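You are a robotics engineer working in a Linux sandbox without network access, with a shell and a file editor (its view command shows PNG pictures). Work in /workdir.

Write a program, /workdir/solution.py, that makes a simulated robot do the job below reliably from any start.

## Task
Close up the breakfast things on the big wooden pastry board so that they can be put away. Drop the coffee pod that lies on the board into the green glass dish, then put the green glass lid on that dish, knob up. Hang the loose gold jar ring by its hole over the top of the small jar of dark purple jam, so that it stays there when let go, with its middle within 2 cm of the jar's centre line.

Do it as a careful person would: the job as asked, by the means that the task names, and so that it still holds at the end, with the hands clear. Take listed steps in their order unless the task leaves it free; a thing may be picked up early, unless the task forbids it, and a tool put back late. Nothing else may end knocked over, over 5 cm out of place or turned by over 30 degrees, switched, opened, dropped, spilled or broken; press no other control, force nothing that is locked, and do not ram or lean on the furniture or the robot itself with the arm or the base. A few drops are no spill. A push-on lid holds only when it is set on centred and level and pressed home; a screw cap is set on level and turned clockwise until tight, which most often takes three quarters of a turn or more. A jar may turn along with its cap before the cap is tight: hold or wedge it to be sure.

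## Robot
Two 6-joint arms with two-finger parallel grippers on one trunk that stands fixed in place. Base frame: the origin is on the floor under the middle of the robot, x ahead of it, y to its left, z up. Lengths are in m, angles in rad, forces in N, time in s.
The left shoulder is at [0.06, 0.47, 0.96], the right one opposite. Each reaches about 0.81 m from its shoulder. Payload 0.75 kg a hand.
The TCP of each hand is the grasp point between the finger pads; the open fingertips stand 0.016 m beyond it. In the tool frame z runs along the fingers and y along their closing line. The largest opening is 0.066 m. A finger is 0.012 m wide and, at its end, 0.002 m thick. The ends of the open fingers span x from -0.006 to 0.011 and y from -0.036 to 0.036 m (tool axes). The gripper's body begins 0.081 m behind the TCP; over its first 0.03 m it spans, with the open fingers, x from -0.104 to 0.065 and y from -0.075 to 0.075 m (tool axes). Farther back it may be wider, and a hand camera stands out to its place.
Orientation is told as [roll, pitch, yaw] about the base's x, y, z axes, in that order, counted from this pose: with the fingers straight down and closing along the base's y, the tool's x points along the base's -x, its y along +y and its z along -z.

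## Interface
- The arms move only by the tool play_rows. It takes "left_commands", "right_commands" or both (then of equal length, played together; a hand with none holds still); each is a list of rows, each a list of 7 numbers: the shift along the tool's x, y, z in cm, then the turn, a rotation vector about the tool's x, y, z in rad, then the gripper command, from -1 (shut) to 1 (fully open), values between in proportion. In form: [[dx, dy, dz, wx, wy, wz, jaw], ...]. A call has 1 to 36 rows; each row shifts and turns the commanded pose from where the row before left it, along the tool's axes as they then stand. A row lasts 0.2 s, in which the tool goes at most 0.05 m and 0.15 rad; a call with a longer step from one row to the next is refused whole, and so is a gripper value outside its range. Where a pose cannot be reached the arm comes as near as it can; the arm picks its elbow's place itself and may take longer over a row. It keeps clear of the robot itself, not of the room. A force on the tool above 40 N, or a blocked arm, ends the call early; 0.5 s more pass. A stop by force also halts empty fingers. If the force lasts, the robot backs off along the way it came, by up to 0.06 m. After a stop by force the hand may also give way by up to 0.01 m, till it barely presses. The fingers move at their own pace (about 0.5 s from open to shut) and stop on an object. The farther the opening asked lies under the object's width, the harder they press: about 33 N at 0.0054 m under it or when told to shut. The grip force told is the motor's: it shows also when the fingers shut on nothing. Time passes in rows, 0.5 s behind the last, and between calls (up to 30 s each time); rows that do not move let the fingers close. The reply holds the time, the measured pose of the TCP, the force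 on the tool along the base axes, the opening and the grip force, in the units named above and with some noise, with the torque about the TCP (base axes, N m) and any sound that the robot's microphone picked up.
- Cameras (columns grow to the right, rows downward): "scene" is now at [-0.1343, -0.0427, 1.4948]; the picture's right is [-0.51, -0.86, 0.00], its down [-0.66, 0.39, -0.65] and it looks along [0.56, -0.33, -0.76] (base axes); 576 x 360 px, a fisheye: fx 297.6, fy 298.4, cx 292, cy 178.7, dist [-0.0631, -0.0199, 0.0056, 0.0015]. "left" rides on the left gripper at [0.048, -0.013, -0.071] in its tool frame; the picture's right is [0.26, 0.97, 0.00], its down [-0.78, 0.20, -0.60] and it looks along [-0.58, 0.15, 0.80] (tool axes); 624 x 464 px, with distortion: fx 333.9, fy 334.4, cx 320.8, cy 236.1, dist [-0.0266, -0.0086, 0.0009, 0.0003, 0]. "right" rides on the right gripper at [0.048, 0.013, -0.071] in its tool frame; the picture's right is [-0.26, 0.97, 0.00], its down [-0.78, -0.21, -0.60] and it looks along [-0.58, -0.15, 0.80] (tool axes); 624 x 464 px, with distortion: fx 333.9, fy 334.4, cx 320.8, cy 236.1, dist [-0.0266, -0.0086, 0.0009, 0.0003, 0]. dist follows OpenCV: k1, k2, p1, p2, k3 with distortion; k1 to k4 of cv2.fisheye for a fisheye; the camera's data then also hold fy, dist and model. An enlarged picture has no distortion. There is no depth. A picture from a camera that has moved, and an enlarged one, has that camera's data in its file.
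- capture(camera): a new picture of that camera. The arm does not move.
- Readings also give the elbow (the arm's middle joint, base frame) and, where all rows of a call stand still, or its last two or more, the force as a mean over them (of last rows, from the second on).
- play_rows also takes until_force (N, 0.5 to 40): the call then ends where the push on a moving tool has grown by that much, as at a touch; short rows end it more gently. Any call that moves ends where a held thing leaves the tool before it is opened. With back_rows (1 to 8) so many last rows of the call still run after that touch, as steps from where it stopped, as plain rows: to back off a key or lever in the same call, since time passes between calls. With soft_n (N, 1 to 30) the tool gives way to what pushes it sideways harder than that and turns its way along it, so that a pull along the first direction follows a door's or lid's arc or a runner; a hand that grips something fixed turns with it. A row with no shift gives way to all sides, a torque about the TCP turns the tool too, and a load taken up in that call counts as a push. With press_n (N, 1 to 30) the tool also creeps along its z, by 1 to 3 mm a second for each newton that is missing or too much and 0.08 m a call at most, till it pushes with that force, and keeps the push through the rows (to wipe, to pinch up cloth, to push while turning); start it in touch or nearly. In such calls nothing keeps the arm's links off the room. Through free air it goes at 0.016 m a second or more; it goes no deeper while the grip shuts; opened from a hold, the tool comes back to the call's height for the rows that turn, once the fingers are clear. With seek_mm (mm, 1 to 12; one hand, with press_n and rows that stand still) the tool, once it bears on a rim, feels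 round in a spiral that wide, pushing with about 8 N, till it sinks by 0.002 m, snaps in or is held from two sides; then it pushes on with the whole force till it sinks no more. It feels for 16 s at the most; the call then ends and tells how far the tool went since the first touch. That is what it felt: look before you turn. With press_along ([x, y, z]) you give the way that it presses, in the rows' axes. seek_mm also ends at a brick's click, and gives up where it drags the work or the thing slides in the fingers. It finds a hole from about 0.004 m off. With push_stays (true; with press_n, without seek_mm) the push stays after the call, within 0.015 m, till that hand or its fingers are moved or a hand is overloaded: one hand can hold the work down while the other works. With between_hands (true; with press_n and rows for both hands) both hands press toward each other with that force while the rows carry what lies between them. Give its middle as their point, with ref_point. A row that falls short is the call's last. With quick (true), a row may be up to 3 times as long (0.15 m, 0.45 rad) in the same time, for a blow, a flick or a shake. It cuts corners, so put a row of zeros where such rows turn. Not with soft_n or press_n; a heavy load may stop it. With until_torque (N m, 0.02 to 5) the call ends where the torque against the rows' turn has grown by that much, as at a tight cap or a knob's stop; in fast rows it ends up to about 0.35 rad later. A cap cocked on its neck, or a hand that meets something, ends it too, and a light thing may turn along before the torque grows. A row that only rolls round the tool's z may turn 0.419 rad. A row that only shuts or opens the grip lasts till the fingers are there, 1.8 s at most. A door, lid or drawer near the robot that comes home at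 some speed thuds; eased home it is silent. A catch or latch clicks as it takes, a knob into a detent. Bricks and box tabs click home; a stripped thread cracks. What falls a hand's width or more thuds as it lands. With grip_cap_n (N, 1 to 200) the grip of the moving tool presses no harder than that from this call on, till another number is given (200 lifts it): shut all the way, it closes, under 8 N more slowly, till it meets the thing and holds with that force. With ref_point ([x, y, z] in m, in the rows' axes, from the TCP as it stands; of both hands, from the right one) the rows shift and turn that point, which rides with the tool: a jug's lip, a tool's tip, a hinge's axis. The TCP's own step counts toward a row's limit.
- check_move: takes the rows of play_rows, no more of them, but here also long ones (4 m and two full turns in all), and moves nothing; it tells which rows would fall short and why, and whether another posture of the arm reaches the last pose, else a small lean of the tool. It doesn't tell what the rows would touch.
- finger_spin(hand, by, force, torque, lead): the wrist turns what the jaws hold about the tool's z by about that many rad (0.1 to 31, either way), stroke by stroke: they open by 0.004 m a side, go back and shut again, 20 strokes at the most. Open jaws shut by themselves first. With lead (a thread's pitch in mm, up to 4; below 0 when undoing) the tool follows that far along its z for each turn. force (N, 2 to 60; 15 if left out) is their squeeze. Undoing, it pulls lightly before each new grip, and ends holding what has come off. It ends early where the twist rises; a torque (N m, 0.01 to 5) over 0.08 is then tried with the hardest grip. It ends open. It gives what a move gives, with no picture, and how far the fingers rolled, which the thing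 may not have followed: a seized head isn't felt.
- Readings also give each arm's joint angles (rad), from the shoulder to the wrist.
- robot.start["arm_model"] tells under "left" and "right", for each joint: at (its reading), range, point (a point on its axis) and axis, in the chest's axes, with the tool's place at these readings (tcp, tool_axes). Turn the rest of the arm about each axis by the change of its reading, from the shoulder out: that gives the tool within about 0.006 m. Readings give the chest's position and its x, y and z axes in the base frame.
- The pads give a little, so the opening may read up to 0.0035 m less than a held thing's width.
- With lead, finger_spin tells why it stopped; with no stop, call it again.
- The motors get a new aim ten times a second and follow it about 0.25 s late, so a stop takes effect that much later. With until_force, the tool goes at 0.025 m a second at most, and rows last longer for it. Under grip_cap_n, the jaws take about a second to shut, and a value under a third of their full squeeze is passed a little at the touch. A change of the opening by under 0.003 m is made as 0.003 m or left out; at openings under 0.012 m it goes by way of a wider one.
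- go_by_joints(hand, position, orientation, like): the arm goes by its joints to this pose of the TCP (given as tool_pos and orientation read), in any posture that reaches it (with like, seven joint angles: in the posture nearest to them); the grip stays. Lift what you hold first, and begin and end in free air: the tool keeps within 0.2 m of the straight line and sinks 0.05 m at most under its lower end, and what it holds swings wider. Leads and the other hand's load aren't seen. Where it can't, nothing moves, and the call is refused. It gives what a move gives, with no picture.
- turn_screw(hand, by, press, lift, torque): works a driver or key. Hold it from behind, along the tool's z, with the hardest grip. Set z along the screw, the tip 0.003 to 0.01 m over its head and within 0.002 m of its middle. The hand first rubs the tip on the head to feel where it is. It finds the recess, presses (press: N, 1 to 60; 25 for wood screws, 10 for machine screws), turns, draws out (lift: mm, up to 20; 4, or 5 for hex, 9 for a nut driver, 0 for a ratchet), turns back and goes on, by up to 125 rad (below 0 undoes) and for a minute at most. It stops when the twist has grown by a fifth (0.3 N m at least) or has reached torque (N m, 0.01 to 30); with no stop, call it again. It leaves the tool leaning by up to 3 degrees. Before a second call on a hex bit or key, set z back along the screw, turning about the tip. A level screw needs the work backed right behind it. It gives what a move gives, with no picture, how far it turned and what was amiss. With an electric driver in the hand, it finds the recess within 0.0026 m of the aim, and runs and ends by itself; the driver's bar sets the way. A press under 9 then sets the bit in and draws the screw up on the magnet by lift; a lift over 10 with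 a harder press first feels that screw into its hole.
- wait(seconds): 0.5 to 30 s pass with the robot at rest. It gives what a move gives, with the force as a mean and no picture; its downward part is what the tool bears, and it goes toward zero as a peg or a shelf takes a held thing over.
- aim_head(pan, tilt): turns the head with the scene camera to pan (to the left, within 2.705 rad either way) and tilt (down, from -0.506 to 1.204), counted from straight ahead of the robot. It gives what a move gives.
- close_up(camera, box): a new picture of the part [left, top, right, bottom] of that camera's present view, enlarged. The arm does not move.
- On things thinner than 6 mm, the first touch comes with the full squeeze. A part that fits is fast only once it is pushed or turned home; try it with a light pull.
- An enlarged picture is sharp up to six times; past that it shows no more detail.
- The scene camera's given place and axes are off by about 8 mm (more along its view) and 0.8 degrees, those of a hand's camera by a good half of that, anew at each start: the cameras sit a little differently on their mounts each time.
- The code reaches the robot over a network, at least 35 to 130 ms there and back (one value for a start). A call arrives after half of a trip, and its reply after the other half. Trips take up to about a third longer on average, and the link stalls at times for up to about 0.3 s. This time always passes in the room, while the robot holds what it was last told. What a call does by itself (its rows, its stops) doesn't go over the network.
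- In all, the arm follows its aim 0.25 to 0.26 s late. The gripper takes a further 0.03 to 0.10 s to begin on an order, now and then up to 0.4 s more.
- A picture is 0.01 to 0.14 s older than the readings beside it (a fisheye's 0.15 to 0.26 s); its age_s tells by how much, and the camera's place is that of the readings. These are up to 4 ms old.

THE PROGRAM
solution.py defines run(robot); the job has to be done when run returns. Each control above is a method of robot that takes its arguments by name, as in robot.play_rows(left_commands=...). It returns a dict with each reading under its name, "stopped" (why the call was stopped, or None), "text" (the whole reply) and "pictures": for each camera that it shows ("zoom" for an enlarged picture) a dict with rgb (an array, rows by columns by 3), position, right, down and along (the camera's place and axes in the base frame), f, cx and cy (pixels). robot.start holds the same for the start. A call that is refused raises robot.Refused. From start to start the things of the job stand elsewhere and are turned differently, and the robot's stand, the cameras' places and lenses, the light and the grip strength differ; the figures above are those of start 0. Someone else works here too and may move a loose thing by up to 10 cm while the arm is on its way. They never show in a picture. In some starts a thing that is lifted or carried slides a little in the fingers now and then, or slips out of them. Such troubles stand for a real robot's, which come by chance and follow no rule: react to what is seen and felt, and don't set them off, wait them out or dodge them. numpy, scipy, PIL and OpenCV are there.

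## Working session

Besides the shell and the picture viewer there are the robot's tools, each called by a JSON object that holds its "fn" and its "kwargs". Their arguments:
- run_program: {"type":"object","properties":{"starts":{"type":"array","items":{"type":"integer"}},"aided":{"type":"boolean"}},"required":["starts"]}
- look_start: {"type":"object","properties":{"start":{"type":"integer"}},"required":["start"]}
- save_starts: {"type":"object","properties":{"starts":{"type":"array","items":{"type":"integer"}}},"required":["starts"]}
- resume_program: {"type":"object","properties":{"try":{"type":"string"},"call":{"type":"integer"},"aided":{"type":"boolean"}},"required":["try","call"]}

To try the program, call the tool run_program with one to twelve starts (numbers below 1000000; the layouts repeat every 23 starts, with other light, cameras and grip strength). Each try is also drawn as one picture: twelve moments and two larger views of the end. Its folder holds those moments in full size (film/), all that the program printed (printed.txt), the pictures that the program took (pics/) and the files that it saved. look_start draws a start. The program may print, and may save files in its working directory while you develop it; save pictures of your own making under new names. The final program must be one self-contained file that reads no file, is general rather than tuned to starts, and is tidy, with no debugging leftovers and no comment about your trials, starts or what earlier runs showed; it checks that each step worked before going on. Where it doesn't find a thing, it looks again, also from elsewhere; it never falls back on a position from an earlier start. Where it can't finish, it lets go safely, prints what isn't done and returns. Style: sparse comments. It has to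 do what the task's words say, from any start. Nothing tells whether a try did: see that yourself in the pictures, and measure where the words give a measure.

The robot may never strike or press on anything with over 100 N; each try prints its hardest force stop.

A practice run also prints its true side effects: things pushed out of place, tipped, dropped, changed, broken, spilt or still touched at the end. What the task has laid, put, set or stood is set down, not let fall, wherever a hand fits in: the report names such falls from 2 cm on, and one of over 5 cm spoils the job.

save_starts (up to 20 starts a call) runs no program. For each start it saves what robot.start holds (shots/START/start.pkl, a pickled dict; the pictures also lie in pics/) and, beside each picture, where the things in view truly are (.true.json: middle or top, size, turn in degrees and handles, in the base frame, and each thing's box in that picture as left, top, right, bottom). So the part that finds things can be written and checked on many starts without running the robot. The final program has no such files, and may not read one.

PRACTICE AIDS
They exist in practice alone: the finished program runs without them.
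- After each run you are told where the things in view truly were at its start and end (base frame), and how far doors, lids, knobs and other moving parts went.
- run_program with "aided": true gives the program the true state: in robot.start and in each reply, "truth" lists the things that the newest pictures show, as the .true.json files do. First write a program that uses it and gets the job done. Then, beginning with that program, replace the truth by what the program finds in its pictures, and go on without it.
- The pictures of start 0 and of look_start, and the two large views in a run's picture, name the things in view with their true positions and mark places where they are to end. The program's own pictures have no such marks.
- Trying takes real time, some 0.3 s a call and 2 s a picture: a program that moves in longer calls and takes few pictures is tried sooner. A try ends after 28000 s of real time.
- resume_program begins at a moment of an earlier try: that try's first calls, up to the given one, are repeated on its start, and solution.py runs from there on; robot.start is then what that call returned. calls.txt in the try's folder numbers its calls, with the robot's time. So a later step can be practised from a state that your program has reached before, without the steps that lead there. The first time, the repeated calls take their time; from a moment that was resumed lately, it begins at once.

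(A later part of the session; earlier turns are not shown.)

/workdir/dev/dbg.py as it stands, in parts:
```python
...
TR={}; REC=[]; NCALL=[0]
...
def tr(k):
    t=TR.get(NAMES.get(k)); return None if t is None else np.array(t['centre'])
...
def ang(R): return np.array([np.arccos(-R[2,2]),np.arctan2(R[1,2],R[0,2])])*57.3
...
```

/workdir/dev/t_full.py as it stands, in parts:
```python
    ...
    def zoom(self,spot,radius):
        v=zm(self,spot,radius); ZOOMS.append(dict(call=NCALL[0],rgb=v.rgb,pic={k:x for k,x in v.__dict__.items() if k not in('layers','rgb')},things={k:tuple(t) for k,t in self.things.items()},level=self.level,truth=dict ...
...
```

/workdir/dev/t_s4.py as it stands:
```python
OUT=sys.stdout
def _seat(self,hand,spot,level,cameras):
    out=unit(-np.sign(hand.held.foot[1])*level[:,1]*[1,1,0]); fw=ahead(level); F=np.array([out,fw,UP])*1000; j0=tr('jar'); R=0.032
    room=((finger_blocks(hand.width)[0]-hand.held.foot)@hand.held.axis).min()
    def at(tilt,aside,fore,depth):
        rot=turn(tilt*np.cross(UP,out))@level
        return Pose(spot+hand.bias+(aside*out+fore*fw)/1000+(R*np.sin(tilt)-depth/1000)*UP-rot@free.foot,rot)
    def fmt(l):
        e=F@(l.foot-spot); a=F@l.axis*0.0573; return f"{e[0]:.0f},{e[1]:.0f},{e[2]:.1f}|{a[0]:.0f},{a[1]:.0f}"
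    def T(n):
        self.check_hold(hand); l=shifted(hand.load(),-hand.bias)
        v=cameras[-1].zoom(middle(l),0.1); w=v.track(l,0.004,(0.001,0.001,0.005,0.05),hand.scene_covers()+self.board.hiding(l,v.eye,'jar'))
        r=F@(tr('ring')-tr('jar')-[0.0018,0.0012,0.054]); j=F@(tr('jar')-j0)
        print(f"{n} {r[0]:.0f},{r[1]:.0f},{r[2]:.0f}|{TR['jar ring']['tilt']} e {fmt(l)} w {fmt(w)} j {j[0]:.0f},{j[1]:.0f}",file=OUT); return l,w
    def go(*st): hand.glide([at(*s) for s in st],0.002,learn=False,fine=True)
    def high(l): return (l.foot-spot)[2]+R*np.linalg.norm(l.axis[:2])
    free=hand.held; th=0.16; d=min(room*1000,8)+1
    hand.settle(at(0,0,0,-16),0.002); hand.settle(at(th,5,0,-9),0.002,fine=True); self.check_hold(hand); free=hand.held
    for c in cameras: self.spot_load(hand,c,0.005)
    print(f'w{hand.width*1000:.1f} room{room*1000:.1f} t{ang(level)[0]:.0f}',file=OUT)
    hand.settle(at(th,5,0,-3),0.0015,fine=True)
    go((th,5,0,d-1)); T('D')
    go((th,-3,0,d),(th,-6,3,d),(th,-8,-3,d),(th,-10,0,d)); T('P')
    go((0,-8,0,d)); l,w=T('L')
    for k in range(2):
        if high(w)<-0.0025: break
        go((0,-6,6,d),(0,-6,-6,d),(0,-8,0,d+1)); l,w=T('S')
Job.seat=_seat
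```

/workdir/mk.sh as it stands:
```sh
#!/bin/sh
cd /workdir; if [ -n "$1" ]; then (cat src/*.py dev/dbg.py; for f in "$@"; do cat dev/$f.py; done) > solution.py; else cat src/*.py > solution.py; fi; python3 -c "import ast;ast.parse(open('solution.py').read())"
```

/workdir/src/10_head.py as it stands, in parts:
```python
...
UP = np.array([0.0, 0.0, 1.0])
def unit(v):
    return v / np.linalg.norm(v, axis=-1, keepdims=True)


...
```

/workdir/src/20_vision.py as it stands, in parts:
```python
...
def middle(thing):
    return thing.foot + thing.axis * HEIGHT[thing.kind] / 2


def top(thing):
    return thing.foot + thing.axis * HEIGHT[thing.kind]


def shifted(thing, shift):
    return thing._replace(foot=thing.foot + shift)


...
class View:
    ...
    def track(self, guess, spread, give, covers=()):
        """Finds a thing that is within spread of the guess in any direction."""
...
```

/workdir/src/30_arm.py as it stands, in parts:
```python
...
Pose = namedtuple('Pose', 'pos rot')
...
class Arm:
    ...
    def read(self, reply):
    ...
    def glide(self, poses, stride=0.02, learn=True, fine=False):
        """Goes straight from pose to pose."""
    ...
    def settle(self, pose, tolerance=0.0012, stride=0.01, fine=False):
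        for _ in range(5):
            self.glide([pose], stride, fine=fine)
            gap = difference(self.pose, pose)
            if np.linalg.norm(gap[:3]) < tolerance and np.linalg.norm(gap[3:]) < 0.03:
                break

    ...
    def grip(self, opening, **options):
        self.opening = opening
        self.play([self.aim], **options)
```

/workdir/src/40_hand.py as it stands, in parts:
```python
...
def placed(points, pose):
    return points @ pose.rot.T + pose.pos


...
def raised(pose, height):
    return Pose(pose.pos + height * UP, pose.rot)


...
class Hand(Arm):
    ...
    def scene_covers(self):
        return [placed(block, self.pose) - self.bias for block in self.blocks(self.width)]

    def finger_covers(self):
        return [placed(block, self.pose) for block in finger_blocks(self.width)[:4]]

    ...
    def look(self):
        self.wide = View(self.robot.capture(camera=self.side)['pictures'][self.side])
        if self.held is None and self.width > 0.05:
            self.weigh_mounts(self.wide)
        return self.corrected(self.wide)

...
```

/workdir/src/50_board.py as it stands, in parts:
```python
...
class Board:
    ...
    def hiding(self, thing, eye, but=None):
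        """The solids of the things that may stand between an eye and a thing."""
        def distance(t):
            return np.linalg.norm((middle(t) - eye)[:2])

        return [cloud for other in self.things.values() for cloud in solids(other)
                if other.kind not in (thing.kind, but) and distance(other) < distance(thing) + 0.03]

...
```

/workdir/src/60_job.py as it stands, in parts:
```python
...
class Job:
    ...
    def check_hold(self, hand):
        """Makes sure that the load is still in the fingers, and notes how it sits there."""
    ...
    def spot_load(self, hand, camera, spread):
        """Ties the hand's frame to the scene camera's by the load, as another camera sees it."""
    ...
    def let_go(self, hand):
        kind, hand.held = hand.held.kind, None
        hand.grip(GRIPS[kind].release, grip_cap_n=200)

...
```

{"fn": "run_program", "kwargs": {"starts": [1,3,4,6,12,19], "aided": true}}

```text
start 1: the program ran to its end; ended at 151 s after 158 calls; force stops 0; side effects: none; picture: runs/049_start1/film.png
truly, at the start (base frame, m): coffee pod middle [0.421, 0.135, 0.956], turned 0.0 degrees; candy dish middle [0.441, -0.085, 0.967], turned 0.0 degrees; candy dish lid middle [0.441, -0.235, 0.983], turned 0.0 degrees; jar ring middle [0.423, 0.04, 0.942], turned 0.0 degrees; preserve jar middle [0.516, 0.03, 0.98], turned 0.0 degrees; ramekin middle [0.511, 0.145, 0.957], turned 0.0 degrees
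truly, at the end (base frame, m): candy dish middle [0.441, -0.085, 0.967], turned 0.0 degrees; candy dish lid middle [0.441, -0.084, 1.049], turned 41.0 degrees; jar ring middle [0.518, 0.028, 1.004], turned 18.0 degrees; preserve jar middle [0.516, 0.027, 0.98], turned 3.0 degrees; ramekin middle [0.511, 0.145, 0.957], turned 0.0 degrees
truly, parts that move: island top drawer slides from 0 (shut) to 410 (open) mm: 0 at the start, 0 to 0 on the way, 0 at the end
w2.8 room7.6 t40
D 6,2,-1|9 e 6,1,-0.0|10,0 w 6,1,-0.5|9,1 j 0,0
P 1,-0,-3|8 e -2,-0,-2.8|9,-0 w -2,-0,-2.9|9,1 j -2,0
Z -1,0,-3|4 e -3,-0,-6.0|-4,1 w -3,-0,-2.9|-4,-0 j -4,0
R -2,-1,-3|6 e -4,0,-5.9|-6,0 w -4,0,-4.4|-8,1 j -4,1
F -1,-1,-3|3 e -2,1,-7.0|-3,1 w -2,1,-4.2|-2,0 j -2,2
OPENED [ 2.  1. 24.] 0
Done.

start 3: the program ran to its end; ended at 161 s after 163 calls; force stops 0; side effects: none; picture: runs/049_start3/film.png
truly, at the start (base frame, m): coffee pod middle [0.441, 0.235, 0.956], turned 0.0 degrees; candy dish middle [0.461, 0.015, 0.967], turned 0.0 degrees; candy dish lid middle [0.461, -0.135, 0.983], turned 0.0 degrees; jar ring middle [0.443, 0.14, 0.942], turned 0.0 degrees; preserve jar middle [0.536, 0.13, 0.98], turned 0.0 degrees; ramekin middle [0.531, 0.245, 0.957], turned 0.0 degrees
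truly, at the end (base frame, m): candy dish middle [0.461, 0.015, 0.967], turned 0.0 degrees; candy dish lid middle [0.459, 0.014, 1.049], turned 25.0 degrees; jar ring middle [0.532, 0.127, 1.025], turned 16.0 degrees; preserve jar middle [0.535, 0.13, 0.98], turned 0.0 degrees; ramekin middle [0.531, 0.245, 0.957], turned 0.0 degrees
truly, parts that move: island top drawer slides from 0 (shut) to 410 (open) mm: 0 at the start, 0 to 0 on the way, 0 at the end
w1.6 room5.5 t34
D 6,0,1|10 e 5,-1,1.4|11,0 w 5,-1,1.1|10,1 j 0,0
P 1,1,-2|10 e -1,-0,-0.6|11,0 w -1,-0,-1.0|10,1 j -1,-0
Z -6,1,3|1 e -6,1,0.4|-0,-0 w -5,1,2.8|-1,0 j -1,1
R -6,-1,-1|4 e -5,-1,-4.1|-3,-0 w -5,-0,-1.4|-4,1 j -1,1
F -6,1,0|0 e -6,1,-2.7|1,-0 w -5,1,-1.8|-2,2 j -1,1
OPENED [-2. -2. 47.] 25
Done.

start 4: the program ran to its end; ended at 151 s after 165 calls; force stops 0; side effects: none; picture: runs/049_start4/film.png
truly, at the start (base frame, m): coffee pod middle [0.459, 0.135, 0.956], turned 0.0 degrees; candy dish middle [0.479, -0.085, 0.967], turned 0.0 degrees; candy dish lid middle [0.479, -0.235, 0.983], turned 0.0 degrees; jar ring middle [0.461, 0.04, 0.942], turned 0.0 degrees; preserve jar middle [0.554, 0.03, 0.98], turned 0.0 degrees; ramekin middle [0.549, 0.145, 0.957], turned 0.0 degrees
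truly, at the end (base frame, m): candy dish middle [0.479, -0.085, 0.967], turned 0.0 degrees; candy dish lid middle [0.481, -0.085, 1.049], turned 38.0 degrees; jar ring middle [0.557, 0.027, 1.027], turned -34.0 degrees; preserve jar middle [0.553, 0.03, 0.98], turned 0.0 degrees
truly, parts that move: island top drawer slides from 0 (shut) to 410 (open) mm: 0 at the start, 0 to 0 on the way, 0 at the end
w1.6 room8.0 t55
D 4,3,5|12 e 5,1,3.8|11,-1 w 5,1,4.7|12,-0 j 0,0
P -1,2,0|12 e -4,-2,-0.4|13,-1 w -2,-1,0.7|12,1 j -2,-1
Z -2,1,-2|4 e -2,-4,-1.5|2,2 w -0,-2,-2.3|-0,4 j -2,-1
R -1,2,-2|4 e 1,-5,-1.1|-2,3 w 3,-2,-3.0|-3,4 j -1,-1
F -1,5,0|2 e 0,-3,-0.1|1,0 w 3,-2,-1.2|1,1 j -1,-1
OPENED [ 4. -3. 48.] 16
Done.

start 6: the program ran to its end; ended at 178 s after 194 calls; force stops 0; side effects: none; picture: runs/049_start6/film.png
truly, at the start (base frame, m): coffee pod middle [0.389, 0.235, 0.956], turned 0.0 degrees; candy dish middle [0.409, 0.015, 0.967], turned 0.0 degrees; candy dish lid middle [0.409, -0.135, 0.983], turned 0.0 degrees; jar ring middle [0.391, 0.14, 0.942], turned 0.0 degrees; preserve jar middle [0.484, 0.13, 0.98], turned 0.0 degrees; ramekin middle [0.479, 0.245, 0.957], turned 0.0 degrees
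truly, at the end (base frame, m): candy dish middle [0.409, 0.015, 0.967], turned 0.0 degrees; candy dish lid middle [0.408, 0.017, 1.049], turned 38.0 degrees; jar ring middle [0.573, 0.167, 0.942], turned -142.0 degrees; preserve jar middle [0.479, 0.127, 0.98], turned 1.0 degrees; ramekin middle [0.479, 0.245, 0.957], turned 0.0 degrees
truly, parts that move: island top drawer slides from 0 (shut) to 410 (open) mm: 0 at the start, 0 to 0 on the way, 0 at the end
SB 77 the right arm was stopped: stopped in row 4 (right hand): the held thing left the tool; the commanded pose is 
w3.9 room2.3 t39
D 6,3,3|13 e 5,1,4.0|12,0 w 6,2,4.4|8,-3 j 0,0
P 4,2,2|13 e -0,-5,3.0|13,1 w 3,-1,2.6|11,-2 j -2,-1
Z 1,3,-1|4 e -0,-2,3.2|4,5 w 1,-0,-0.6|5,2 j -2,-1
R 2,2,-1|4 e 1,-2,4.0|4,5 w 1,-1,-0.4|4,2 j -2,-1
F 3,2,-1|5 e 1,-3,3.1|5,6 w 2,-1,-0.6|5,2 j -2,-1
OPENED [17.  4. 42.] 43
Done.

start 12: the program ran to its end; ended at 157 s after 173 calls; force stops 0; side effects: none; picture: runs/049_start12/film.png
truly, at the start (base frame, m): coffee pod middle [0.555, 0.226, 0.956], turned 0.0 degrees; candy dish middle [0.575, 0.006, 0.967], turned 0.0 degrees; candy dish lid middle [0.575, -0.144, 0.983], turned 0.0 degrees; jar ring middle [0.557, 0.131, 0.942], turned 0.0 degrees; preserve jar middle [0.65, 0.121, 0.98], turned 0.0 degrees
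truly, at the end (base frame, m): candy dish middle [0.575, 0.006, 0.967], turned 0.0 degrees; candy dish lid middle [0.575, 0.004, 1.049], turned -4.0 degrees; jar ring middle [0.652, 0.117, 1.027], turned 27.0 degrees; preserve jar middle [0.649, 0.12, 0.98], turned 0.0 degrees
truly, parts that move: island top drawer slides from 0 (shut) to 410 (open) mm: 0 at the start, 0 to 0 on the way, 0 at the end
w1.7 room7.5 t56
D 3,1,6|13 e 4,2,5.0|11,-0 w 4,2,4.9|10,-2 j 0,0
P 2,-1,3|12 e 1,-1,1.7|13,0 w 2,-1,2.1|12,-0 j -1,1
Z -2,1,-1|2 e -2,0,-1.3|2,2 w -2,0,-0.9|2,1 j -3,-0
R -1,1,0|2 e 1,-0,-1.6|1,1 w 1,-1,-2.8|-4,3 j -1,-0
F -1,2,1|2 e -1,3,-1.6|4,-2 w -1,2,0.6|3,-0 j -1,-0
OPENED [ 3. -1. 52.] 4
Done.

start 19: the program ran to its end; ended at 181 s after 192 calls; force stops 0; side effects: none; picture: runs/049_start19/film.png
truly, at the start (base frame, m): coffee pod middle [0.555, 0.159, 0.956], turned 0.0 degrees; candy dish middle [0.575, -0.061, 0.967], turned 0.0 degrees; candy dish lid middle [0.575, -0.211, 0.983], turned 0.0 degrees; jar ring middle [0.557, 0.064, 0.942], turned 0.0 degrees; preserve jar middle [0.65, 0.054, 0.98], turned 0.0 degrees
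truly, at the end (base frame, m): candy dish middle [0.575, -0.061, 0.967], turned 0.0 degrees; candy dish lid middle [0.574, -0.061, 1.049], turned 46.0 degrees; jar ring middle [0.652, 0.052, 1.027], turned -23.0 degrees; preserve jar middle [0.649, 0.053, 0.98], turned -1.0 degrees
truly, parts that move: island top drawer slides from 0 (shut) to 410 (open) mm: 0 at the start, 0 to 0 on the way, 0 at the end
SB 74 the right arm was stopped: stopped in row 5 (right hand): the held thing left the tool; the commanded pose is 
w1.4 room8.2 t62
D 6,2,0|14 e 6,2,2.6|14,-9 w 5,1,-0.0|18,-3 j 0,0
P 1,1,-4|12 e -2,-2,-4.0|15,-5 w -1,-1,-3.3|11,2 j -1,-0
Z -2,3,-1|4 e -1,1,-2.3|3,-7 w 0,2,-2.1|1,-1 j -1,-0
R -2,3,-2|4 e -2,2,-3.2|1,-7 w -1,2,-2.7|-3,3 j -1,-0
F -1,2,-7|4 e -3,3,-10.3|3,-11 w -2,3,-11.0|1,-9 j -1,-0
OPENED [ 3. -1. 47.] 4
Done.
```

```bash
cd /workdir && python3 - <<'E'
s=open('dev/t_s4.py').read()
a=s.index("    free=hand.held; th="); b=s.index("Job.seat=_seat")
s=s[:a]+'''    free=hand.held; th=0.16; d=min(room*1000,8)+1.5
    hand.settle(at(th,5,0,-8),0.002); self.check_hold(hand); free=hand.held
    for c in cameras: self.spot_load(hand,c,0.005)
    print(f'w{hand.width*1000:.1f} room{room*1000:.1f} t{ang(level)[0]:.0f}',file=OUT)
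    hand.settle(at(th,5,0,-5),0.002); hand.settle(at(th,5,0,-1),0.0015,fine=True)
    go((th,5,0,d-1)); go((th,-3,0,d),(th,-6,3,d),(th,-8,-3,d),(th,-10,0,d)); T('P')
    go((0,-8,0,d)); l,ring=T('L')
    self.let_go(hand); hand.glide([raised(hand.pose,0.024)],0.004,learn=False,fine=True); hand.grip(0.0)
    tip=np.array([0.008,0,0.016])
    def Z(n,x=''):
        self.board.zoom(spot,0.1); r=F@(tr('ring')-tr('jar')-[0.0018,0.0012,0.054]); j=F@(tr('jar')-j0)
        print(f"{n} {r[0]:.0f},{r[1]:.0f},{r[2]:.0f}|{TR['jar ring']['tilt']} j {j[0]:.0f},{j[1]:.0f}",x,file=OUT); return r[2]
    for k in range(4):
        fits=[]
        for c in cameras:
            v=c.zoom(middle(ring),0.1); ring=v.track(ring,0.005,(0.002,0.002,0.002,0.1),hand.scene_covers()+self.board.hiding(ring,v.eye,'jar')); fits.append(ring)
        own=hand.look().track(shifted(ring,hand.bias),0.005,(0.002,0.002,0.002,0.1),hand.finger_covers()); fits.append(shifted(own,-hand.bias))
        if Z('O',' '.join(fmt(f)+' %.2f'%f.score for f in fits))<-20: break
        axis=unit(sum(f.axis for f in fits)); h=-unit(axis*[1,1,0]); rim=unit(h-axis*(axis@h))
        p=top(own._replace(axis=axis))+0.0315*rim
        P=lambda q: Pose(q-level@tip,level)
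        hand.glide([P(p+0.014*UP)],0.006); hand.settle(P(p+0.008*UP),0.002); hand.settle(P(p+0.004*UP),0.0015,fine=True)
        hand.glide([P(p),P(p-(0.008+0.002*k)*UP+0.003*h)],0.001,learn=False,fine=True)
        e=placed(tip,hand.pose)-p; Z('T',f'tip {e@h*1000:.0f},{e[2]*1000:.0f}')
        hand.glide([P(p+0.014*UP)],0.004,learn=False,fine=True)
    hand.held=free
'''+s[b:]
open('dev/t_s6.py','w').write(s)
E
./mk.sh t_full t_seat t_s6
```

```text
(no output)
```

{"fn": "run_program", "kwargs": {"starts": [1,3,4,6,12,19], "aided": true}}

```text
start 1: the program ran to its end; ended at 196 s after 200 calls; force stops 0; side effects: none; picture: runs/050_start1/film.png
truly, at the start (base frame, m): coffee pod middle [0.421, 0.135, 0.956], turned 0.0 degrees; candy dish middle [0.441, -0.085, 0.967], turned 0.0 degrees; candy dish lid middle [0.441, -0.235, 0.983], turned 0.0 degrees; jar ring middle [0.423, 0.04, 0.942], turned 0.0 degrees; preserve jar middle [0.516, 0.03, 0.98], turned 0.0 degrees; ramekin middle [0.511, 0.145, 0.957], turned 0.0 degrees
truly, at the end (base frame, m): candy dish middle [0.441, -0.085, 0.967], turned 0.0 degrees; candy dish lid middle [0.441, -0.083, 1.049], turned 40.0 degrees; jar ring middle [0.516, 0.024, 1.024], turned -33.0 degrees; preserve jar middle [0.514, 0.031, 0.98], turned 1.0 degrees; ramekin middle [0.511, 0.145, 0.957], turned 0.0 degrees
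truly, parts that move: island top drawer slides from 0 (shut) to 410 (open) mm: 0 at the start, 0 to 0 on the way, 0 at the end
w1.4 room5.4 t45
P -3,4,4|8 e -2,1,3.3|8,4 w -2,0,3.1|8,6 j -0,-1
L -5,4,0|7 e -4,-3,-2.3|-0,3 w -2,-2,-0.9|-2,6 j -1,-2
O -6,6,-10|31 j -1,-2 -7,-2,-7.5|-10,7 0.56 -4,0,-5.9|-9,11 0.51 -4,1,-5.5|-14,10 0.52
T -6,9,-10|35 j -1,-2 tip 6,-9
O -6,9,-10|35 j -1,-2 -6,-0,-8.7|-10,11 0.53 -2,1,-3.2|-11,15 0.53 -1,1,-2.0|-17,19 0.51
T -6,9,-10|35 j -1,-2 tip 2,-11
O -6,9,-10|35 j -1,-2 -5,-1,-6.6|-16,26 0.62 -3,2,-7.7|-19,27 0.82 -2,3,-10.8|-18,27 0.87
T -4,7,-8|24 j -1,-2 tip 2,-5
O -4,7,-10|31 j -1,-2 -2,-0,-9.2|-14,24 0.66 -2,1,-7.8|-17,25 0.84 -0,-0,-10.7|-18,25 0.76
T -4,5,-7|20 j -1,-2 tip -1,-5
OPENED [ 2. -7. 44.] 31
Done.

start 3: the program ran to its end; ended at 232 s after 229 calls; force stops 0; side effects: none; picture: runs/050_start3/film.png
truly, at the start (base frame, m): coffee pod middle [0.441, 0.235, 0.956], turned 0.0 degrees; candy dish middle [0.461, 0.015, 0.967], turned 0.0 degrees; candy dish lid middle [0.461, -0.135, 0.983], turned 0.0 degrees; jar ring middle [0.443, 0.14, 0.942], turned 0.0 degrees; preserve jar middle [0.536, 0.13, 0.98], turned 0.0 degrees; ramekin middle [0.531, 0.245, 0.957], turned 0.0 degrees
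truly, at the end (base frame, m): candy dish middle [0.461, 0.015, 0.967], turned 0.0 degrees; candy dish lid middle [0.461, 0.013, 1.049], turned 27.0 degrees; jar ring middle [0.529, 0.119, 1.025], turned 23.0 degrees; preserve jar middle [0.532, 0.114, 0.98], turned -11.0 degrees; ramekin middle [0.531, 0.245, 0.957], turned 0.0 degrees
truly, parts that move: island top drawer slides from 0 (shut) to 410 (open) mm: 0 at the start, 0 to 0 on the way, 0 at the end
SB 67 the lid has been moved
w1.6 room8.3 t33
P -1,1,-5|9 e -4,-0,-2.7|10,0 w -3,-0,-2.5|10,0 j -3,-0
L -1,1,-4|6 e -4,2,-4.9|6,-0 w -4,1,-2.6|6,-1 j -3,1
O 3,2,-8|17 j -10,7 -5,3,-2.0|8,1 0.38 -6,6,-8.1|16,3 0.72 -9,7,-8.8|15,5 0.74
T -10,-4,-8|38 j -10,7 tip 4,-8
O -10,-4,-8|38 j -10,7 -6,5,-11.1|9,2 0.38 -7,4,-12.6|12,2 0.46 -9,7,-14.1|1,-2 0.45
T -10,-1,-8|38 j -11,7 tip 2,-6
O -10,-3,-9|37 j -11,7 -6,4,-13.8|-1,2 0.59 -6,2,-12.6|-7,4 0.49 -13,7,-13.8|-4,-1 0.54
T 1,-3,-6|19 j -11,7 tip 0,-4
O 1,-3,-6|19 j -11,7 -8,6,-11.4|-1,-5 0.66 -8,6,-13.1|-6,-8 0.48 -8,5,-12.8|-5,-5 0.62
T 4,-1,-4|21 j -11,7 tip 7,3
OPENED [-3.  5. 45.] 31
Done.

start 4: the program ran to its end; ended at 180 s after 198 calls; force stops 0; side effects: none; picture: runs/050_start4/film.png
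truly, at the start (base frame, m): coffee pod middle [0.459, 0.135, 0.956], turned 0.0 degrees; candy dish middle [0.479, -0.085, 0.967], turned 0.0 degrees; candy dish lid middle [0.479, -0.235, 0.983], turned 0.0 degrees; jar ring middle [0.461, 0.04, 0.942], turned 0.0 degrees; preserve jar middle [0.554, 0.03, 0.98], turned 0.0 degrees; ramekin middle [0.549, 0.145, 0.957], turned 0.0 degrees
truly, at the end (base frame, m): candy dish middle [0.479, -0.085, 0.967], turned 0.0 degrees; candy dish lid middle [0.479, -0.085, 1.049], turned 42.0 degrees; jar ring middle [0.668, 0.058, 0.942], turned -161.0 degrees; preserve jar middle [0.553, 0.029, 0.98], turned 2.0 degrees
truly, parts that move: island top drawer slides from 0 (shut) to 410 (open) mm: 0 at the start, 0 to 0 on the way, 0 at the end
SB 67 the lid has been moved
w1.6 room9.3 t55
P 1,1,-2|14 e -3,-3,-3.0|13,-0 w -1,-1,-2.5|13,2 j -3,0
L -1,1,-3|7 e -1,-5,-2.5|5,2 w 1,-3,-4.6|6,4 j -1,0
O -2,4,-4|16 j -1,0 -2,0,-5.8|-0,8 0.58 -0,0,-4.1|-3,16 0.70 1,1,-3.8|-4,16 0.81
T 1,2,-4|15 j -1,0 tip 1,-5
O 104,54,-92|180 j -1,0 1,-6,-10.0|-6,9 0.47 -0,-6,-12.1|-5,6 0.45 -6,-4,-12.9|-4,5 0.48
OPENED [115.  29. -38.] 180
Done.

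start 6: the program ran to its end; ended at 181 s after 198 calls; force stops 0; side effects: none; picture: runs/050_start6/film.png
truly, at the start (base frame, m): coffee pod middle [0.389, 0.235, 0.956], turned 0.0 degrees; candy dish middle [0.409, 0.015, 0.967], turned 0.0 degrees; candy dish lid middle [0.409, -0.135, 0.983], turned 0.0 degrees; jar ring middle [0.391, 0.14, 0.942], turned 0.0 degrees; preserve jar middle [0.484, 0.13, 0.98], turned 0.0 degrees; ramekin middle [0.479, 0.245, 0.957], turned 0.0 degrees
truly, at the end (base frame, m): candy dish middle [0.408, 0.016, 0.967], turned -2.0 degrees; candy dish lid middle [0.409, 0.018, 1.049], turned 28.0 degrees; jar ring middle [0.505, 0.158, 0.966], turned -43.0 degrees; preserve jar middle [0.474, 0.124, 0.98], turned 1.0 degrees; ramekin middle [0.479, 0.245, 0.957], turned 0.0 degrees
truly, parts that move: island top drawer slides from 0 (shut) to 410 (open) mm: 0 at the start, 0 to 0 on the way, 0 at the end
SB 78 the right arm was stopped: stopped in row 5 (right hand): the held thing left the tool; the commanded pose is 
w2.1 room5.3 t33
P 1,2,-2|10 e -3,-3,-1.1|9,4 w -3,-3,-1.4|9,4 j -5,-2
L -0,3,-2|8 e -5,-2,1.5|9,6 w -4,-1,-1.2|7,4 j -6,-1
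O 44,-2,-68|90 j -11,-3 -12,2,-10.9|-1,-6 0.42 -13,2,-14.1|2,-1 0.56 -14,1,-15.5|3,2 0.53
OPENED [ 31.  34. -14.] 90
Done.

start 12: the program ran to its end; ended at 242 s after 257 calls; force stops 3, the hardest at 40 N; side effects: none; picture: runs/050_start12/film.png
truly, at the start (base frame, m): coffee pod middle [0.555, 0.226, 0.956], turned 0.0 degrees; candy dish middle [0.575, 0.006, 0.967], turned 0.0 degrees; candy dish lid middle [0.575, -0.144, 0.983], turned 0.0 degrees; jar ring middle [0.557, 0.131, 0.942], turned 0.0 degrees; preserve jar middle [0.65, 0.121, 0.98], turned 0.0 degrees
truly, at the end (base frame, m): candy dish middle [0.575, 0.006, 0.967], turned 0.0 degrees; candy dish lid middle [0.573, 0.004, 1.049], turned -4.0 degrees; jar ring middle [0.65, 0.115, 1.004], turned 3.0 degrees; preserve jar middle [0.65, 0.115, 0.98], turned 4.0 degrees
truly, parts that move: island top drawer slides from 0 (shut) to 410 (open) mm: 0 at the start, 0 to 0 on the way, 0 at the end
SB 97 the right arm was stopped: stopped in row 4 (right hand): the force on the tool passed its limit at 40 N (the 
SB 98 the right arm was stopped: stopped in row 3 (right hand): the force on the tool passed its limit at 40 N (the 
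SB 99 the right arm was stopped: stopped in row 4 (right hand): the force on the tool passed its limit at 40 N (the 
w6.6 room5.4 t52
P -0,0,-1|8 e -4,1,-3.2|10,-2 w -4,1,-1.4|7,-0 j -5,1
L -1,-1,-1|5 e -4,3,-1.8|4,-4 w -5,2,-0.9|5,-1 j -5,3
O 1,-3,-7|17 j -5,3 -5,-2,-6.6|7,-5 0.62 -5,-1,-5.9|11,-6 0.69 -7,-2,-6.3|11,-8 0.65
T -2,-1,-30|0 j -5,3 tip 4,-9
O -2,-1,-30|0 j -5,3 -7,-1,-9.3|1,-10 0.44 -9,-4,-13.6|4,-3 0.65 -8,-3,-11.5|2,2 0.45
OPENED [ 0.  0. 24.] 0
Done.

start 19: the program ran to its end; ended at 211 s after 219 calls; force stops 0; side effects: none; picture: runs/050_start19/film.png
truly, at the start (base frame, m): coffee pod middle [0.555, 0.159, 0.956], turned 0.0 degrees; candy dish middle [0.575, -0.061, 0.967], turned 0.0 degrees; candy dish lid middle [0.575, -0.211, 0.983], turned 0.0 degrees; jar ring middle [0.557, 0.064, 0.942], turned 0.0 degrees; preserve jar middle [0.65, 0.054, 0.98], turned 0.0 degrees
truly, at the end (base frame, m): candy dish middle [0.575, -0.061, 0.967], turned 0.0 degrees; candy dish lid middle [0.57, -0.058, 1.049], turned 12.0 degrees; jar ring middle [0.651, 0.054, 1.027], turned -27.0 degrees; preserve jar middle [0.646, 0.053, 0.98], turned -4.0 degrees
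truly, parts that move: island top drawer slides from 0 (shut) to 410 (open) mm: 0 at the start, 0 to 0 on the way, 0 at the end
w1.4 room9.5 t62
P 1,2,-3|11 e -2,1,-5.5|11,-7 w -1,0,-4.2|8,-4 j -3,-1
L -1,2,-4|8 e -2,1,-6.9|-0,-12 w -1,1,-6.9|0,-6 j -3,-1
O 3,2,-8|17 j -5,-2 -1,-1,-10.1|-7,-5 0.49 -2,-3,-13.6|-5,-1 0.50 -3,-3,-11.1|3,2 0.43
T 3,2,-8|17 j -5,-2 tip 3,-0
O 3,2,-8|17 j -5,-2 -1,-2,-11.6|-4,-2 0.53 -2,-3,-13.7|-4,-0 0.51 -2,-3,-11.8|1,-0 0.42
T 3,3,-8|18 j -4,-2 tip 4,-5
O 2,3,-7|16 j -3,-3 -1,-2,-11.2|-3,-2 0.51 -1,-1,-13.7|-4,-2 0.48 0,-1,-12.5|1,1 0.36
T 2,3,-7|16 j -3,-3 tip 4,-3
O 2,3,-7|16 j -3,-3 -0,-0,-12.5|-2,-3 0.51 0,-0,-9.0|5,-3 0.54 -1,-1,-7.2|16,0 0.66
T -2,3,6|12 j -3,-3 tip 7,3
OPENED [ 5.  1. 47.] 16
Done.
```

```bash
cd /workdir; ls; ls src dev; wc -l src/*; cat mk.sh; cat src/10_head.py src/20_vision.py
```

```text
dev
mk.sh
pics
runs
shots
solution.py
src
start0
tab.py
dev:
a1.py
a2.py
count.txt
dbg.py
ds.py
f1.py
f2.py
f3.py
f4.py
f5.py
f6.py
f7.py
f8.py
fit.pkl
g.py
ins.json
lib0.py
m1.py
m2.py
m3.py
mont.py
mount.pkl
mount2.pkl
mount3.pkl
p1.py
pre.py
rec.py
rel.sh
t_all.py
t_cr.py
t_data.py
t_full.py
t_grip.py
t_ins.py
t_j1.py
t_j2.py
t_lid.py
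t_lid2.py
t_move.py
t_r1.py
t_ring.py
t_ring2.py
t_ring3.py
t_s2.py
t_s3.py
t_s4.py
t_s5.py
t_s6.py
t_seat.py
t_x1.py
t_x2.py
t_x3.py
trials.txt
v1.py
v10.py
v11.py
v12.py
v2.py
v3.py
v4.py
v5.py
v6.py
v7.py
v8.py
v9.py
vis0.py

src:
10_head.py
20_vision.py
30_arm.py
40_hand.py
50_board.py
55_plan.py
60_job.py
   32 src/10_head.py
  233 src/20_vision.py
  142 src/30_arm.py
  111 src/40_hand.py
  160 src/50_board.py
  141 src/55_plan.py
  261 src/60_job.py
 1080 total
#!/bin/sh
cd /workdir; if [ -n "$1" ]; then (cat src/*.py dev/dbg.py; for f in "$@"; do cat dev/$f.py; done) > solution.py; else cat src/*.py > solution.py; fi; python3 -c "import ast;ast.parse(open('solution.py').read())"
from collections import namedtuple

import cv2
import numpy as np
from scipy.spatial.transform import Rotation

UP = np.array([0.0, 0.0, 1.0])


def unit(v):
    return v / np.linalg.norm(v, axis=-1, keepdims=True)


def turn(vector):
    return Rotation.from_rotvec(vector).as_matrix()


def rotvec(matrix):
    return Rotation.from_matrix(matrix).as_rotvec()


def across(axis):
    """Two unit vectors square to an axis."""
    first = unit(np.cross(axis, np.eye(3)[np.argmin(np.abs(axis))]))
    return np.array([first, np.cross(axis, first)])


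def lattice(half_x, half_y, step):
    nx, ny = round(half_x / step), round(half_y / step)
    return step * np.array([(i, j) for i in range(-nx, nx + 1) for j in range(-ny, ny + 1)], float)


# Contrast of a part against its surround, as weights on (green - red, blue - green, brightness).
GOLD, GREEN, WHITE = np.array([-1.5, -3, 0]), np.array([1.5, -0.3, -1.3]), np.array([3, 3, 0])
RED, DARK, SILVER, STEEL = np.array([[-3, 0.3, 0], [0, 0, -1.5], [0, 3, 0], [1, 2.5, -0.6]])

Part = namedtuple('Part', 'profile contrast samples behind through side', defaults=((), (), 0))

# Profiles are (radius, height above the foot) in mm. Parts with a side show only from above (1) or below (-1).
SHAPES = {
    'dish': {
        'bowl': Part([(41.8, 0), (58.6, 13.9), (68.4, 29.7), (74.3, 45.9), (72.3, 65.7)], GREEN, 80)},
    'lid': {
        'dome': Part([(70.5, 0), (67.1, 15.5), (54.4, 31.9), (34.6, 45.3), (12, 52)], GREEN, 64, ['knob', 'stem']),
        'stem': Part([(7, 50), (13.2, 71.7)], STEEL, 0),
        'knob': Part([(13.2, 71.7), (10.8, 82.2), (0.2, 98)], STEEL, 48)},
    'pod': {
        'flange': Part([(23, 39), (25.2, 43.5)], WHITE, 24, side=-1),
        'label': Part([(18.4, 44.3)], -RED, 24, side=1),
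        'print': Part([(24.1, 43.7)], RED, 24, side=1),
        'body': Part([(17.2, 0), (18.4, 2), (21.8, 40)], WHITE, 48, behind=['flange'])},
    'ring': {
        'wall': Part([(35.6, 0), (35.6, 14), (29, 16)], GOLD, 56),
        'top': Part([(28.9, 16)], -GOLD, 40, through=['bottom']),
        'bottom': Part([(33.8, 1.6)], -GOLD, 40, through=['top'])},
    'jar': {
        'band': Part([(30.5, 76.3), (30.6, 89.3), (29.6, 92)], GOLD, 56),
        'disc': Part([(24.8, 90.9)], SILVER, 32),
        'jam': Part([(29, 1.4), (31.1, 52.3)], DARK, 32, behind=['band'])},
    'ramekin': {
        'wall': Part([(36.6, 0), (42.5, 45.2)], RED, 48),
        'inside': Part([(40.1, 44.6)], -RED, 40)},
}
RADIUS = {'pod': 0.025, 'ring': 0.036, 'jar': 0.035, 'dish': 0.074, 'lid': 0.071, 'ramekin': 0.043}
HEIGHT = {'pod': 0.044, 'ring': 0.016, 'jar': 0.092, 'dish': 0.066, 'lid': 0.098, 'ramekin': 0.046}
CIRCLE = np.array([[np.cos(a), np.sin(a)] for a in np.arange(40) * np.pi / 20])

Edges = namedtuple('Edges', 'points normals contrast')
Thing = namedtuple('Thing', 'kind foot axis score', defaults=(UP, 0.0))


def middle(thing):
    return thing.foot + thing.axis * HEIGHT[thing.kind] / 2


def top(thing):
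    return thing.foot + thing.axis * HEIGHT[thing.kind]


def shifted(thing, shift):
    return thing._replace(foot=thing.foot + shift)


def centred(kind, centre, axis):
    return Thing(kind, centre - axis * HEIGHT[kind] / 2, axis)


def solid(thing, name):
    profile = np.array(SHAPES[thing.kind][name].profile) / 1000
    rim = CIRCLE @ across(thing.axis)
    return (thing.foot + profile[:, :1, None] * rim + profile[:, 1:, None] * thing.axis).reshape(-1, 3)


def solids(thing):
    return [solid(thing, name) for name in SHAPES[thing.kind]]


class Sight:
    """Outlines of convex clouds of points, as seen from an eye that looks at a spot."""

    def __init__(self, eye, spot):
        self.eye, self.along = eye, unit(spot - eye)
        self.plane = across(self.along)

    def flat(self, points):
        return (points - self.eye) @ self.plane.T / np.maximum((points - self.eye) @ self.along, 0.005)[:, None]

    def border(self, cloud):
        order = cv2.convexHull(np.float32(1000 * self.flat(cloud)), returnPoints=False)[:, 0]
        return cloud[np.append(order, order[0])]

    def within(self, points, border):
        corners = self.flat(border)
        edge, offset = np.diff(corners, axis=0), self.flat(points)[:, None] - corners[:-1]
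        return np.all(edge[:, 0] * offset[..., 1] >= edge[:, 1] * offset[..., 0], axis=1)

    def edges(self, border, count, contrast):
        arc = np.append(0, np.cumsum(np.linalg.norm(np.diff(self.flat(border), axis=0), axis=1)))
        at = np.linspace(0, arc[-1], 2 * count + 1)[1::2]
        points = np.stack([np.interp(at, arc, border[:, i]) for i in range(3)], 1)
        normals = unit(np.cross(np.diff(border, axis=0)[np.searchsorted(arc, at) - 1], points - self.eye))
        return np.hstack([points, normals, np.tile(contrast, (count, 1))])


def outline(thing, eye, covers=()):
    """The edges that a thing shows to an eye; covers are convex clouds of points in front of it."""
    sight = Sight(eye, middle(thing))
    borders = {name: sight.border(solid(thing, name)) for name in SHAPES[thing.kind]}
    covers = [sight.border(cover) for cover in covers]
    elevation = unit(eye - top(thing)) @ thing.axis
    rows = []
    for name, part in SHAPES[thing.kind].items():
        turned_away = part.side and part.side * elevation < 0.15
        edges = sight.edges(borders[name], 0 if turned_away else part.samples, part.contrast)
        for other in [borders[n] for n in part.behind] + covers:
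            edges = edges[~sight.within(edges[:, :3], other)]
        for other in part.through:
            edges = edges[sight.within(edges[:, :3], borders[other])]
        rows.append(edges)
    return Edges(*np.split(np.vstack(rows), 3, axis=1))


class View:
    def __init__(self, picture):
        self.rgb = picture['rgb']
        self.eye = np.array(picture['position'], float)
        self.axes = Rotation.from_matrix([picture[k] for k in ('right', 'down', 'along')]).as_matrix()
        self.focal = np.array([picture['f'], picture.get('fy', picture['f'])])
        self.centre = np.array([picture['cx'], picture['cy']])
        self.dist = picture.get('dist')
        self.fisheye = picture.get('model') == 'fisheye'
        self.layers = {}

    def project(self, points):
        local = (points - self.eye) @ self.axes.T
        xy = local[..., :2] / np.maximum(local[..., 2:], 1e-3)
        r2 = xy[..., :1] ** 2 + xy[..., 1:] ** 2 + 1e-12
        if self.fisheye:
            angle = np.arctan(np.sqrt(r2))
            xy = xy * angle * np.polyval([*self.dist[::-1], 1], angle ** 2) / np.sqrt(r2)
        elif self.dist is not None:
            k1, k2, p1, p2, k3 = self.dist
            skew = np.array([p2, p1])
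            xy = xy * (np.polyval([k3, k2, k1, 1], np.minimum(r2, 3)) + 2 * (xy @ skew)[..., None]) + r2 * skew
        return xy * self.focal + self.centre

    def shows(self, points, margin=3):
        pixels = self.project(points)
        return np.all((pixels > margin) & (pixels < np.array(self.rgb.shape[1::-1]) - margin), axis=-1)

    def box(self, spot, radius):
        """The square part of the picture around a spot."""
        size = np.array(self.rgb.shape[1::-1])
        side = int(np.clip(2 * radius * self.focal[0] / np.linalg.norm(spot - self.eye), 96, size.min()))
        corner = np.clip(self.project(spot) - side / 2, 0, size - side).astype(int).tolist()
        return corner + [c + side for c in corner]

    def sample(self, points, blur):
        """Colour at a grid of 3D points, smoothed by about blur metres; NaN outside the picture."""
        distance = np.linalg.norm(points[len(points) // 2].mean(0) - self.eye)
        level = int(np.clip(np.round(2 * np.log2(blur * self.focal[0] / distance)), 0, 7))
        if level not in self.layers:
            r, g, b = cv2.split(np.log(cv2.GaussianBlur(np.float32(self.rgb), (0, 0), 0.7) + 10))
            self.layers[level] = cv2.GaussianBlur(cv2.merge([g - r, b - g, g]), (0, 0), 0.7 * 2 ** (level / 2))
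        pixels = np.float32(self.project(points))
        return cv2.remap(self.layers[level], pixels, None, cv2.INTER_LINEAR, borderValue=(np.nan,) * 3)

    def contrasts(self, edges, shifts, gap):
        """For each shift of the edges, the colour inside each of them less that outside."""
        inner, outer = (self.sample(edges.points + side * gap * edges.normals + shifts[:, None], 0.7 * gap)
                        for side in (-1, 1))
        return np.nan_to_num(inner - outer)

    def agreement(self, edges, shifts, gap):
        if len(edges.points) < 25:
            return np.zeros(len(shifts))
        return np.tanh(np.einsum('sec,ec->se', self.contrasts(edges, shifts, gap), edges.contrast)).mean(1)

    def offsets(self, edges, reach):
        """How far out along its normal each edge lies in the picture, and how clear it is."""
        steps = np.linspace(-1.25, 1.25, 31) * reach
        colours = self.sample(edges.points[:, None] + steps[:, None] * edges.normals[:, None], reach / 8)
        line = np.einsum('esc,ec->es', colours, edges.contrast)
        drop = np.maximum(np.nan_to_num(line[:, :-6] - line[:, 6:]), 0)
        steps = steps[3:-3]
        best = np.argmax(drop * np.exp(-(steps / reach) ** 2), axis=1)
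        peak = drop ** 3 * (np.abs(np.arange(len(steps)) - best[:, None]) <= 4) + 1e-9
        return peak @ steps / peak.sum(1), np.tanh(2 * drop[np.arange(len(best)), best])

    def adjust(self, edges, pivot, reach, give, so_far):
        """The small shift and turn that lay the edges on those in the picture, and the share that then fit."""
        offset, clear = self.offsets(edges, reach)
        jacobian = np.hstack([edges.normals, np.cross(edges.points - pivot, edges.normals)])
        prior = np.diag((0.001 / np.array([*give, give[3], give[3]])) ** 2)
        step = np.zeros(6)
        for scale in (1.0, 0.5, 0.3, 0.3):
            weighted = jacobian.T * clear / (1 + ((offset - jacobian @ step) / (scale * reach)) ** 2) ** 2
            step = np.linalg.solve(weighted @ jacobian + prior, weighted @ offset - prior @ so_far)
        return step, np.mean(clear / (1 + ((offset - jacobian @ step) / (0.6 * reach)) ** 2))

    def refine(self, thing, give, covers=(), reaches=(6, 4, 3, 2, 2)):
        """Fits a thing's outline; give tells how far off (x, y, z, lean) the guess may be."""
        total = np.zeros(6)
        for reach in reaches:
            edges = outline(thing, self.eye, covers)
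            shown = self.shows(edges.points)
            if shown.sum() < 25:
                return thing._replace(score=0.0)
            pivot, reach = middle(thing), max(reach, 4 * (thing.kind == 'dish'))
            step, score = self.adjust(Edges(*(e[shown] for e in edges)), pivot, reach / 1000, give, total)
            total += step
            lean = turn(step[3:])
            thing = Thing(thing.kind, pivot + step[:3] + lean @ (thing.foot - pivot), lean @ thing.axis, score)
        return thing

    def best_shifts(self, guesses, shifts, gap, covers, count):
        """The best few distinct ones of all guesses under all shifts."""
        scores = np.array([self.agreement(outline(g, self.eye, covers), shifts, gap) for g in guesses])
        feet = np.array([g.foot for g in guesses])[:, None] + shifts
        rays = unit(feet - self.eye) * np.linalg.norm(feet.mean((0, 1)) - self.eye)
        best = []
        for _ in range(count):
            i = np.unravel_index(np.argmax(scores), scores.shape)
            best.append(guesses[i[0]]._replace(foot=feet[i], score=scores[i]))
            scores[np.linalg.norm(rays - rays[i], axis=-1) < 0.6 * RADIUS[guesses[0].kind]] = -1
        return best

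    def search_level(self, guess, spread, covers=(), count=3):
        """Likely places of a thing at the height of the guess, up to spread (x, y) away from it."""
        cells = [shifted(guess, [x, y, 0]) for x, y in lattice(*spread, 0.08)]
        gap = 0.004 if RADIUS[guess.kind] < 0.06 else 0.006
        shifts = np.pad(lattice(0.04, 0.04, gap), ((0, 0), (0, 1)))
        return self.best_shifts(cells, shifts, gap, covers, count)

    def track(self, guess, spread, give, covers=()):
        """Finds a thing that is within spread of the guess in any direction."""
        sight = unit(middle(guess) - self.eye)
        distance = np.linalg.norm(middle(guess) - self.eye)
        depths = np.unique(lattice(spread, 0, 0.08 * distance)[:, 0])
        guesses = [shifted(guess, d * sight) for d in depths]
        found = self.best_shifts(guesses, lattice(spread, spread, 0.003) @ across(sight), 0.003, covers, 2)
        fits = [self.refine(f, give, covers) for f in [guess] + found]
        return max(fits, key=lambda f: f.score - 0.1 * np.linalg.norm(f.foot - guess.foot) / spread)
```

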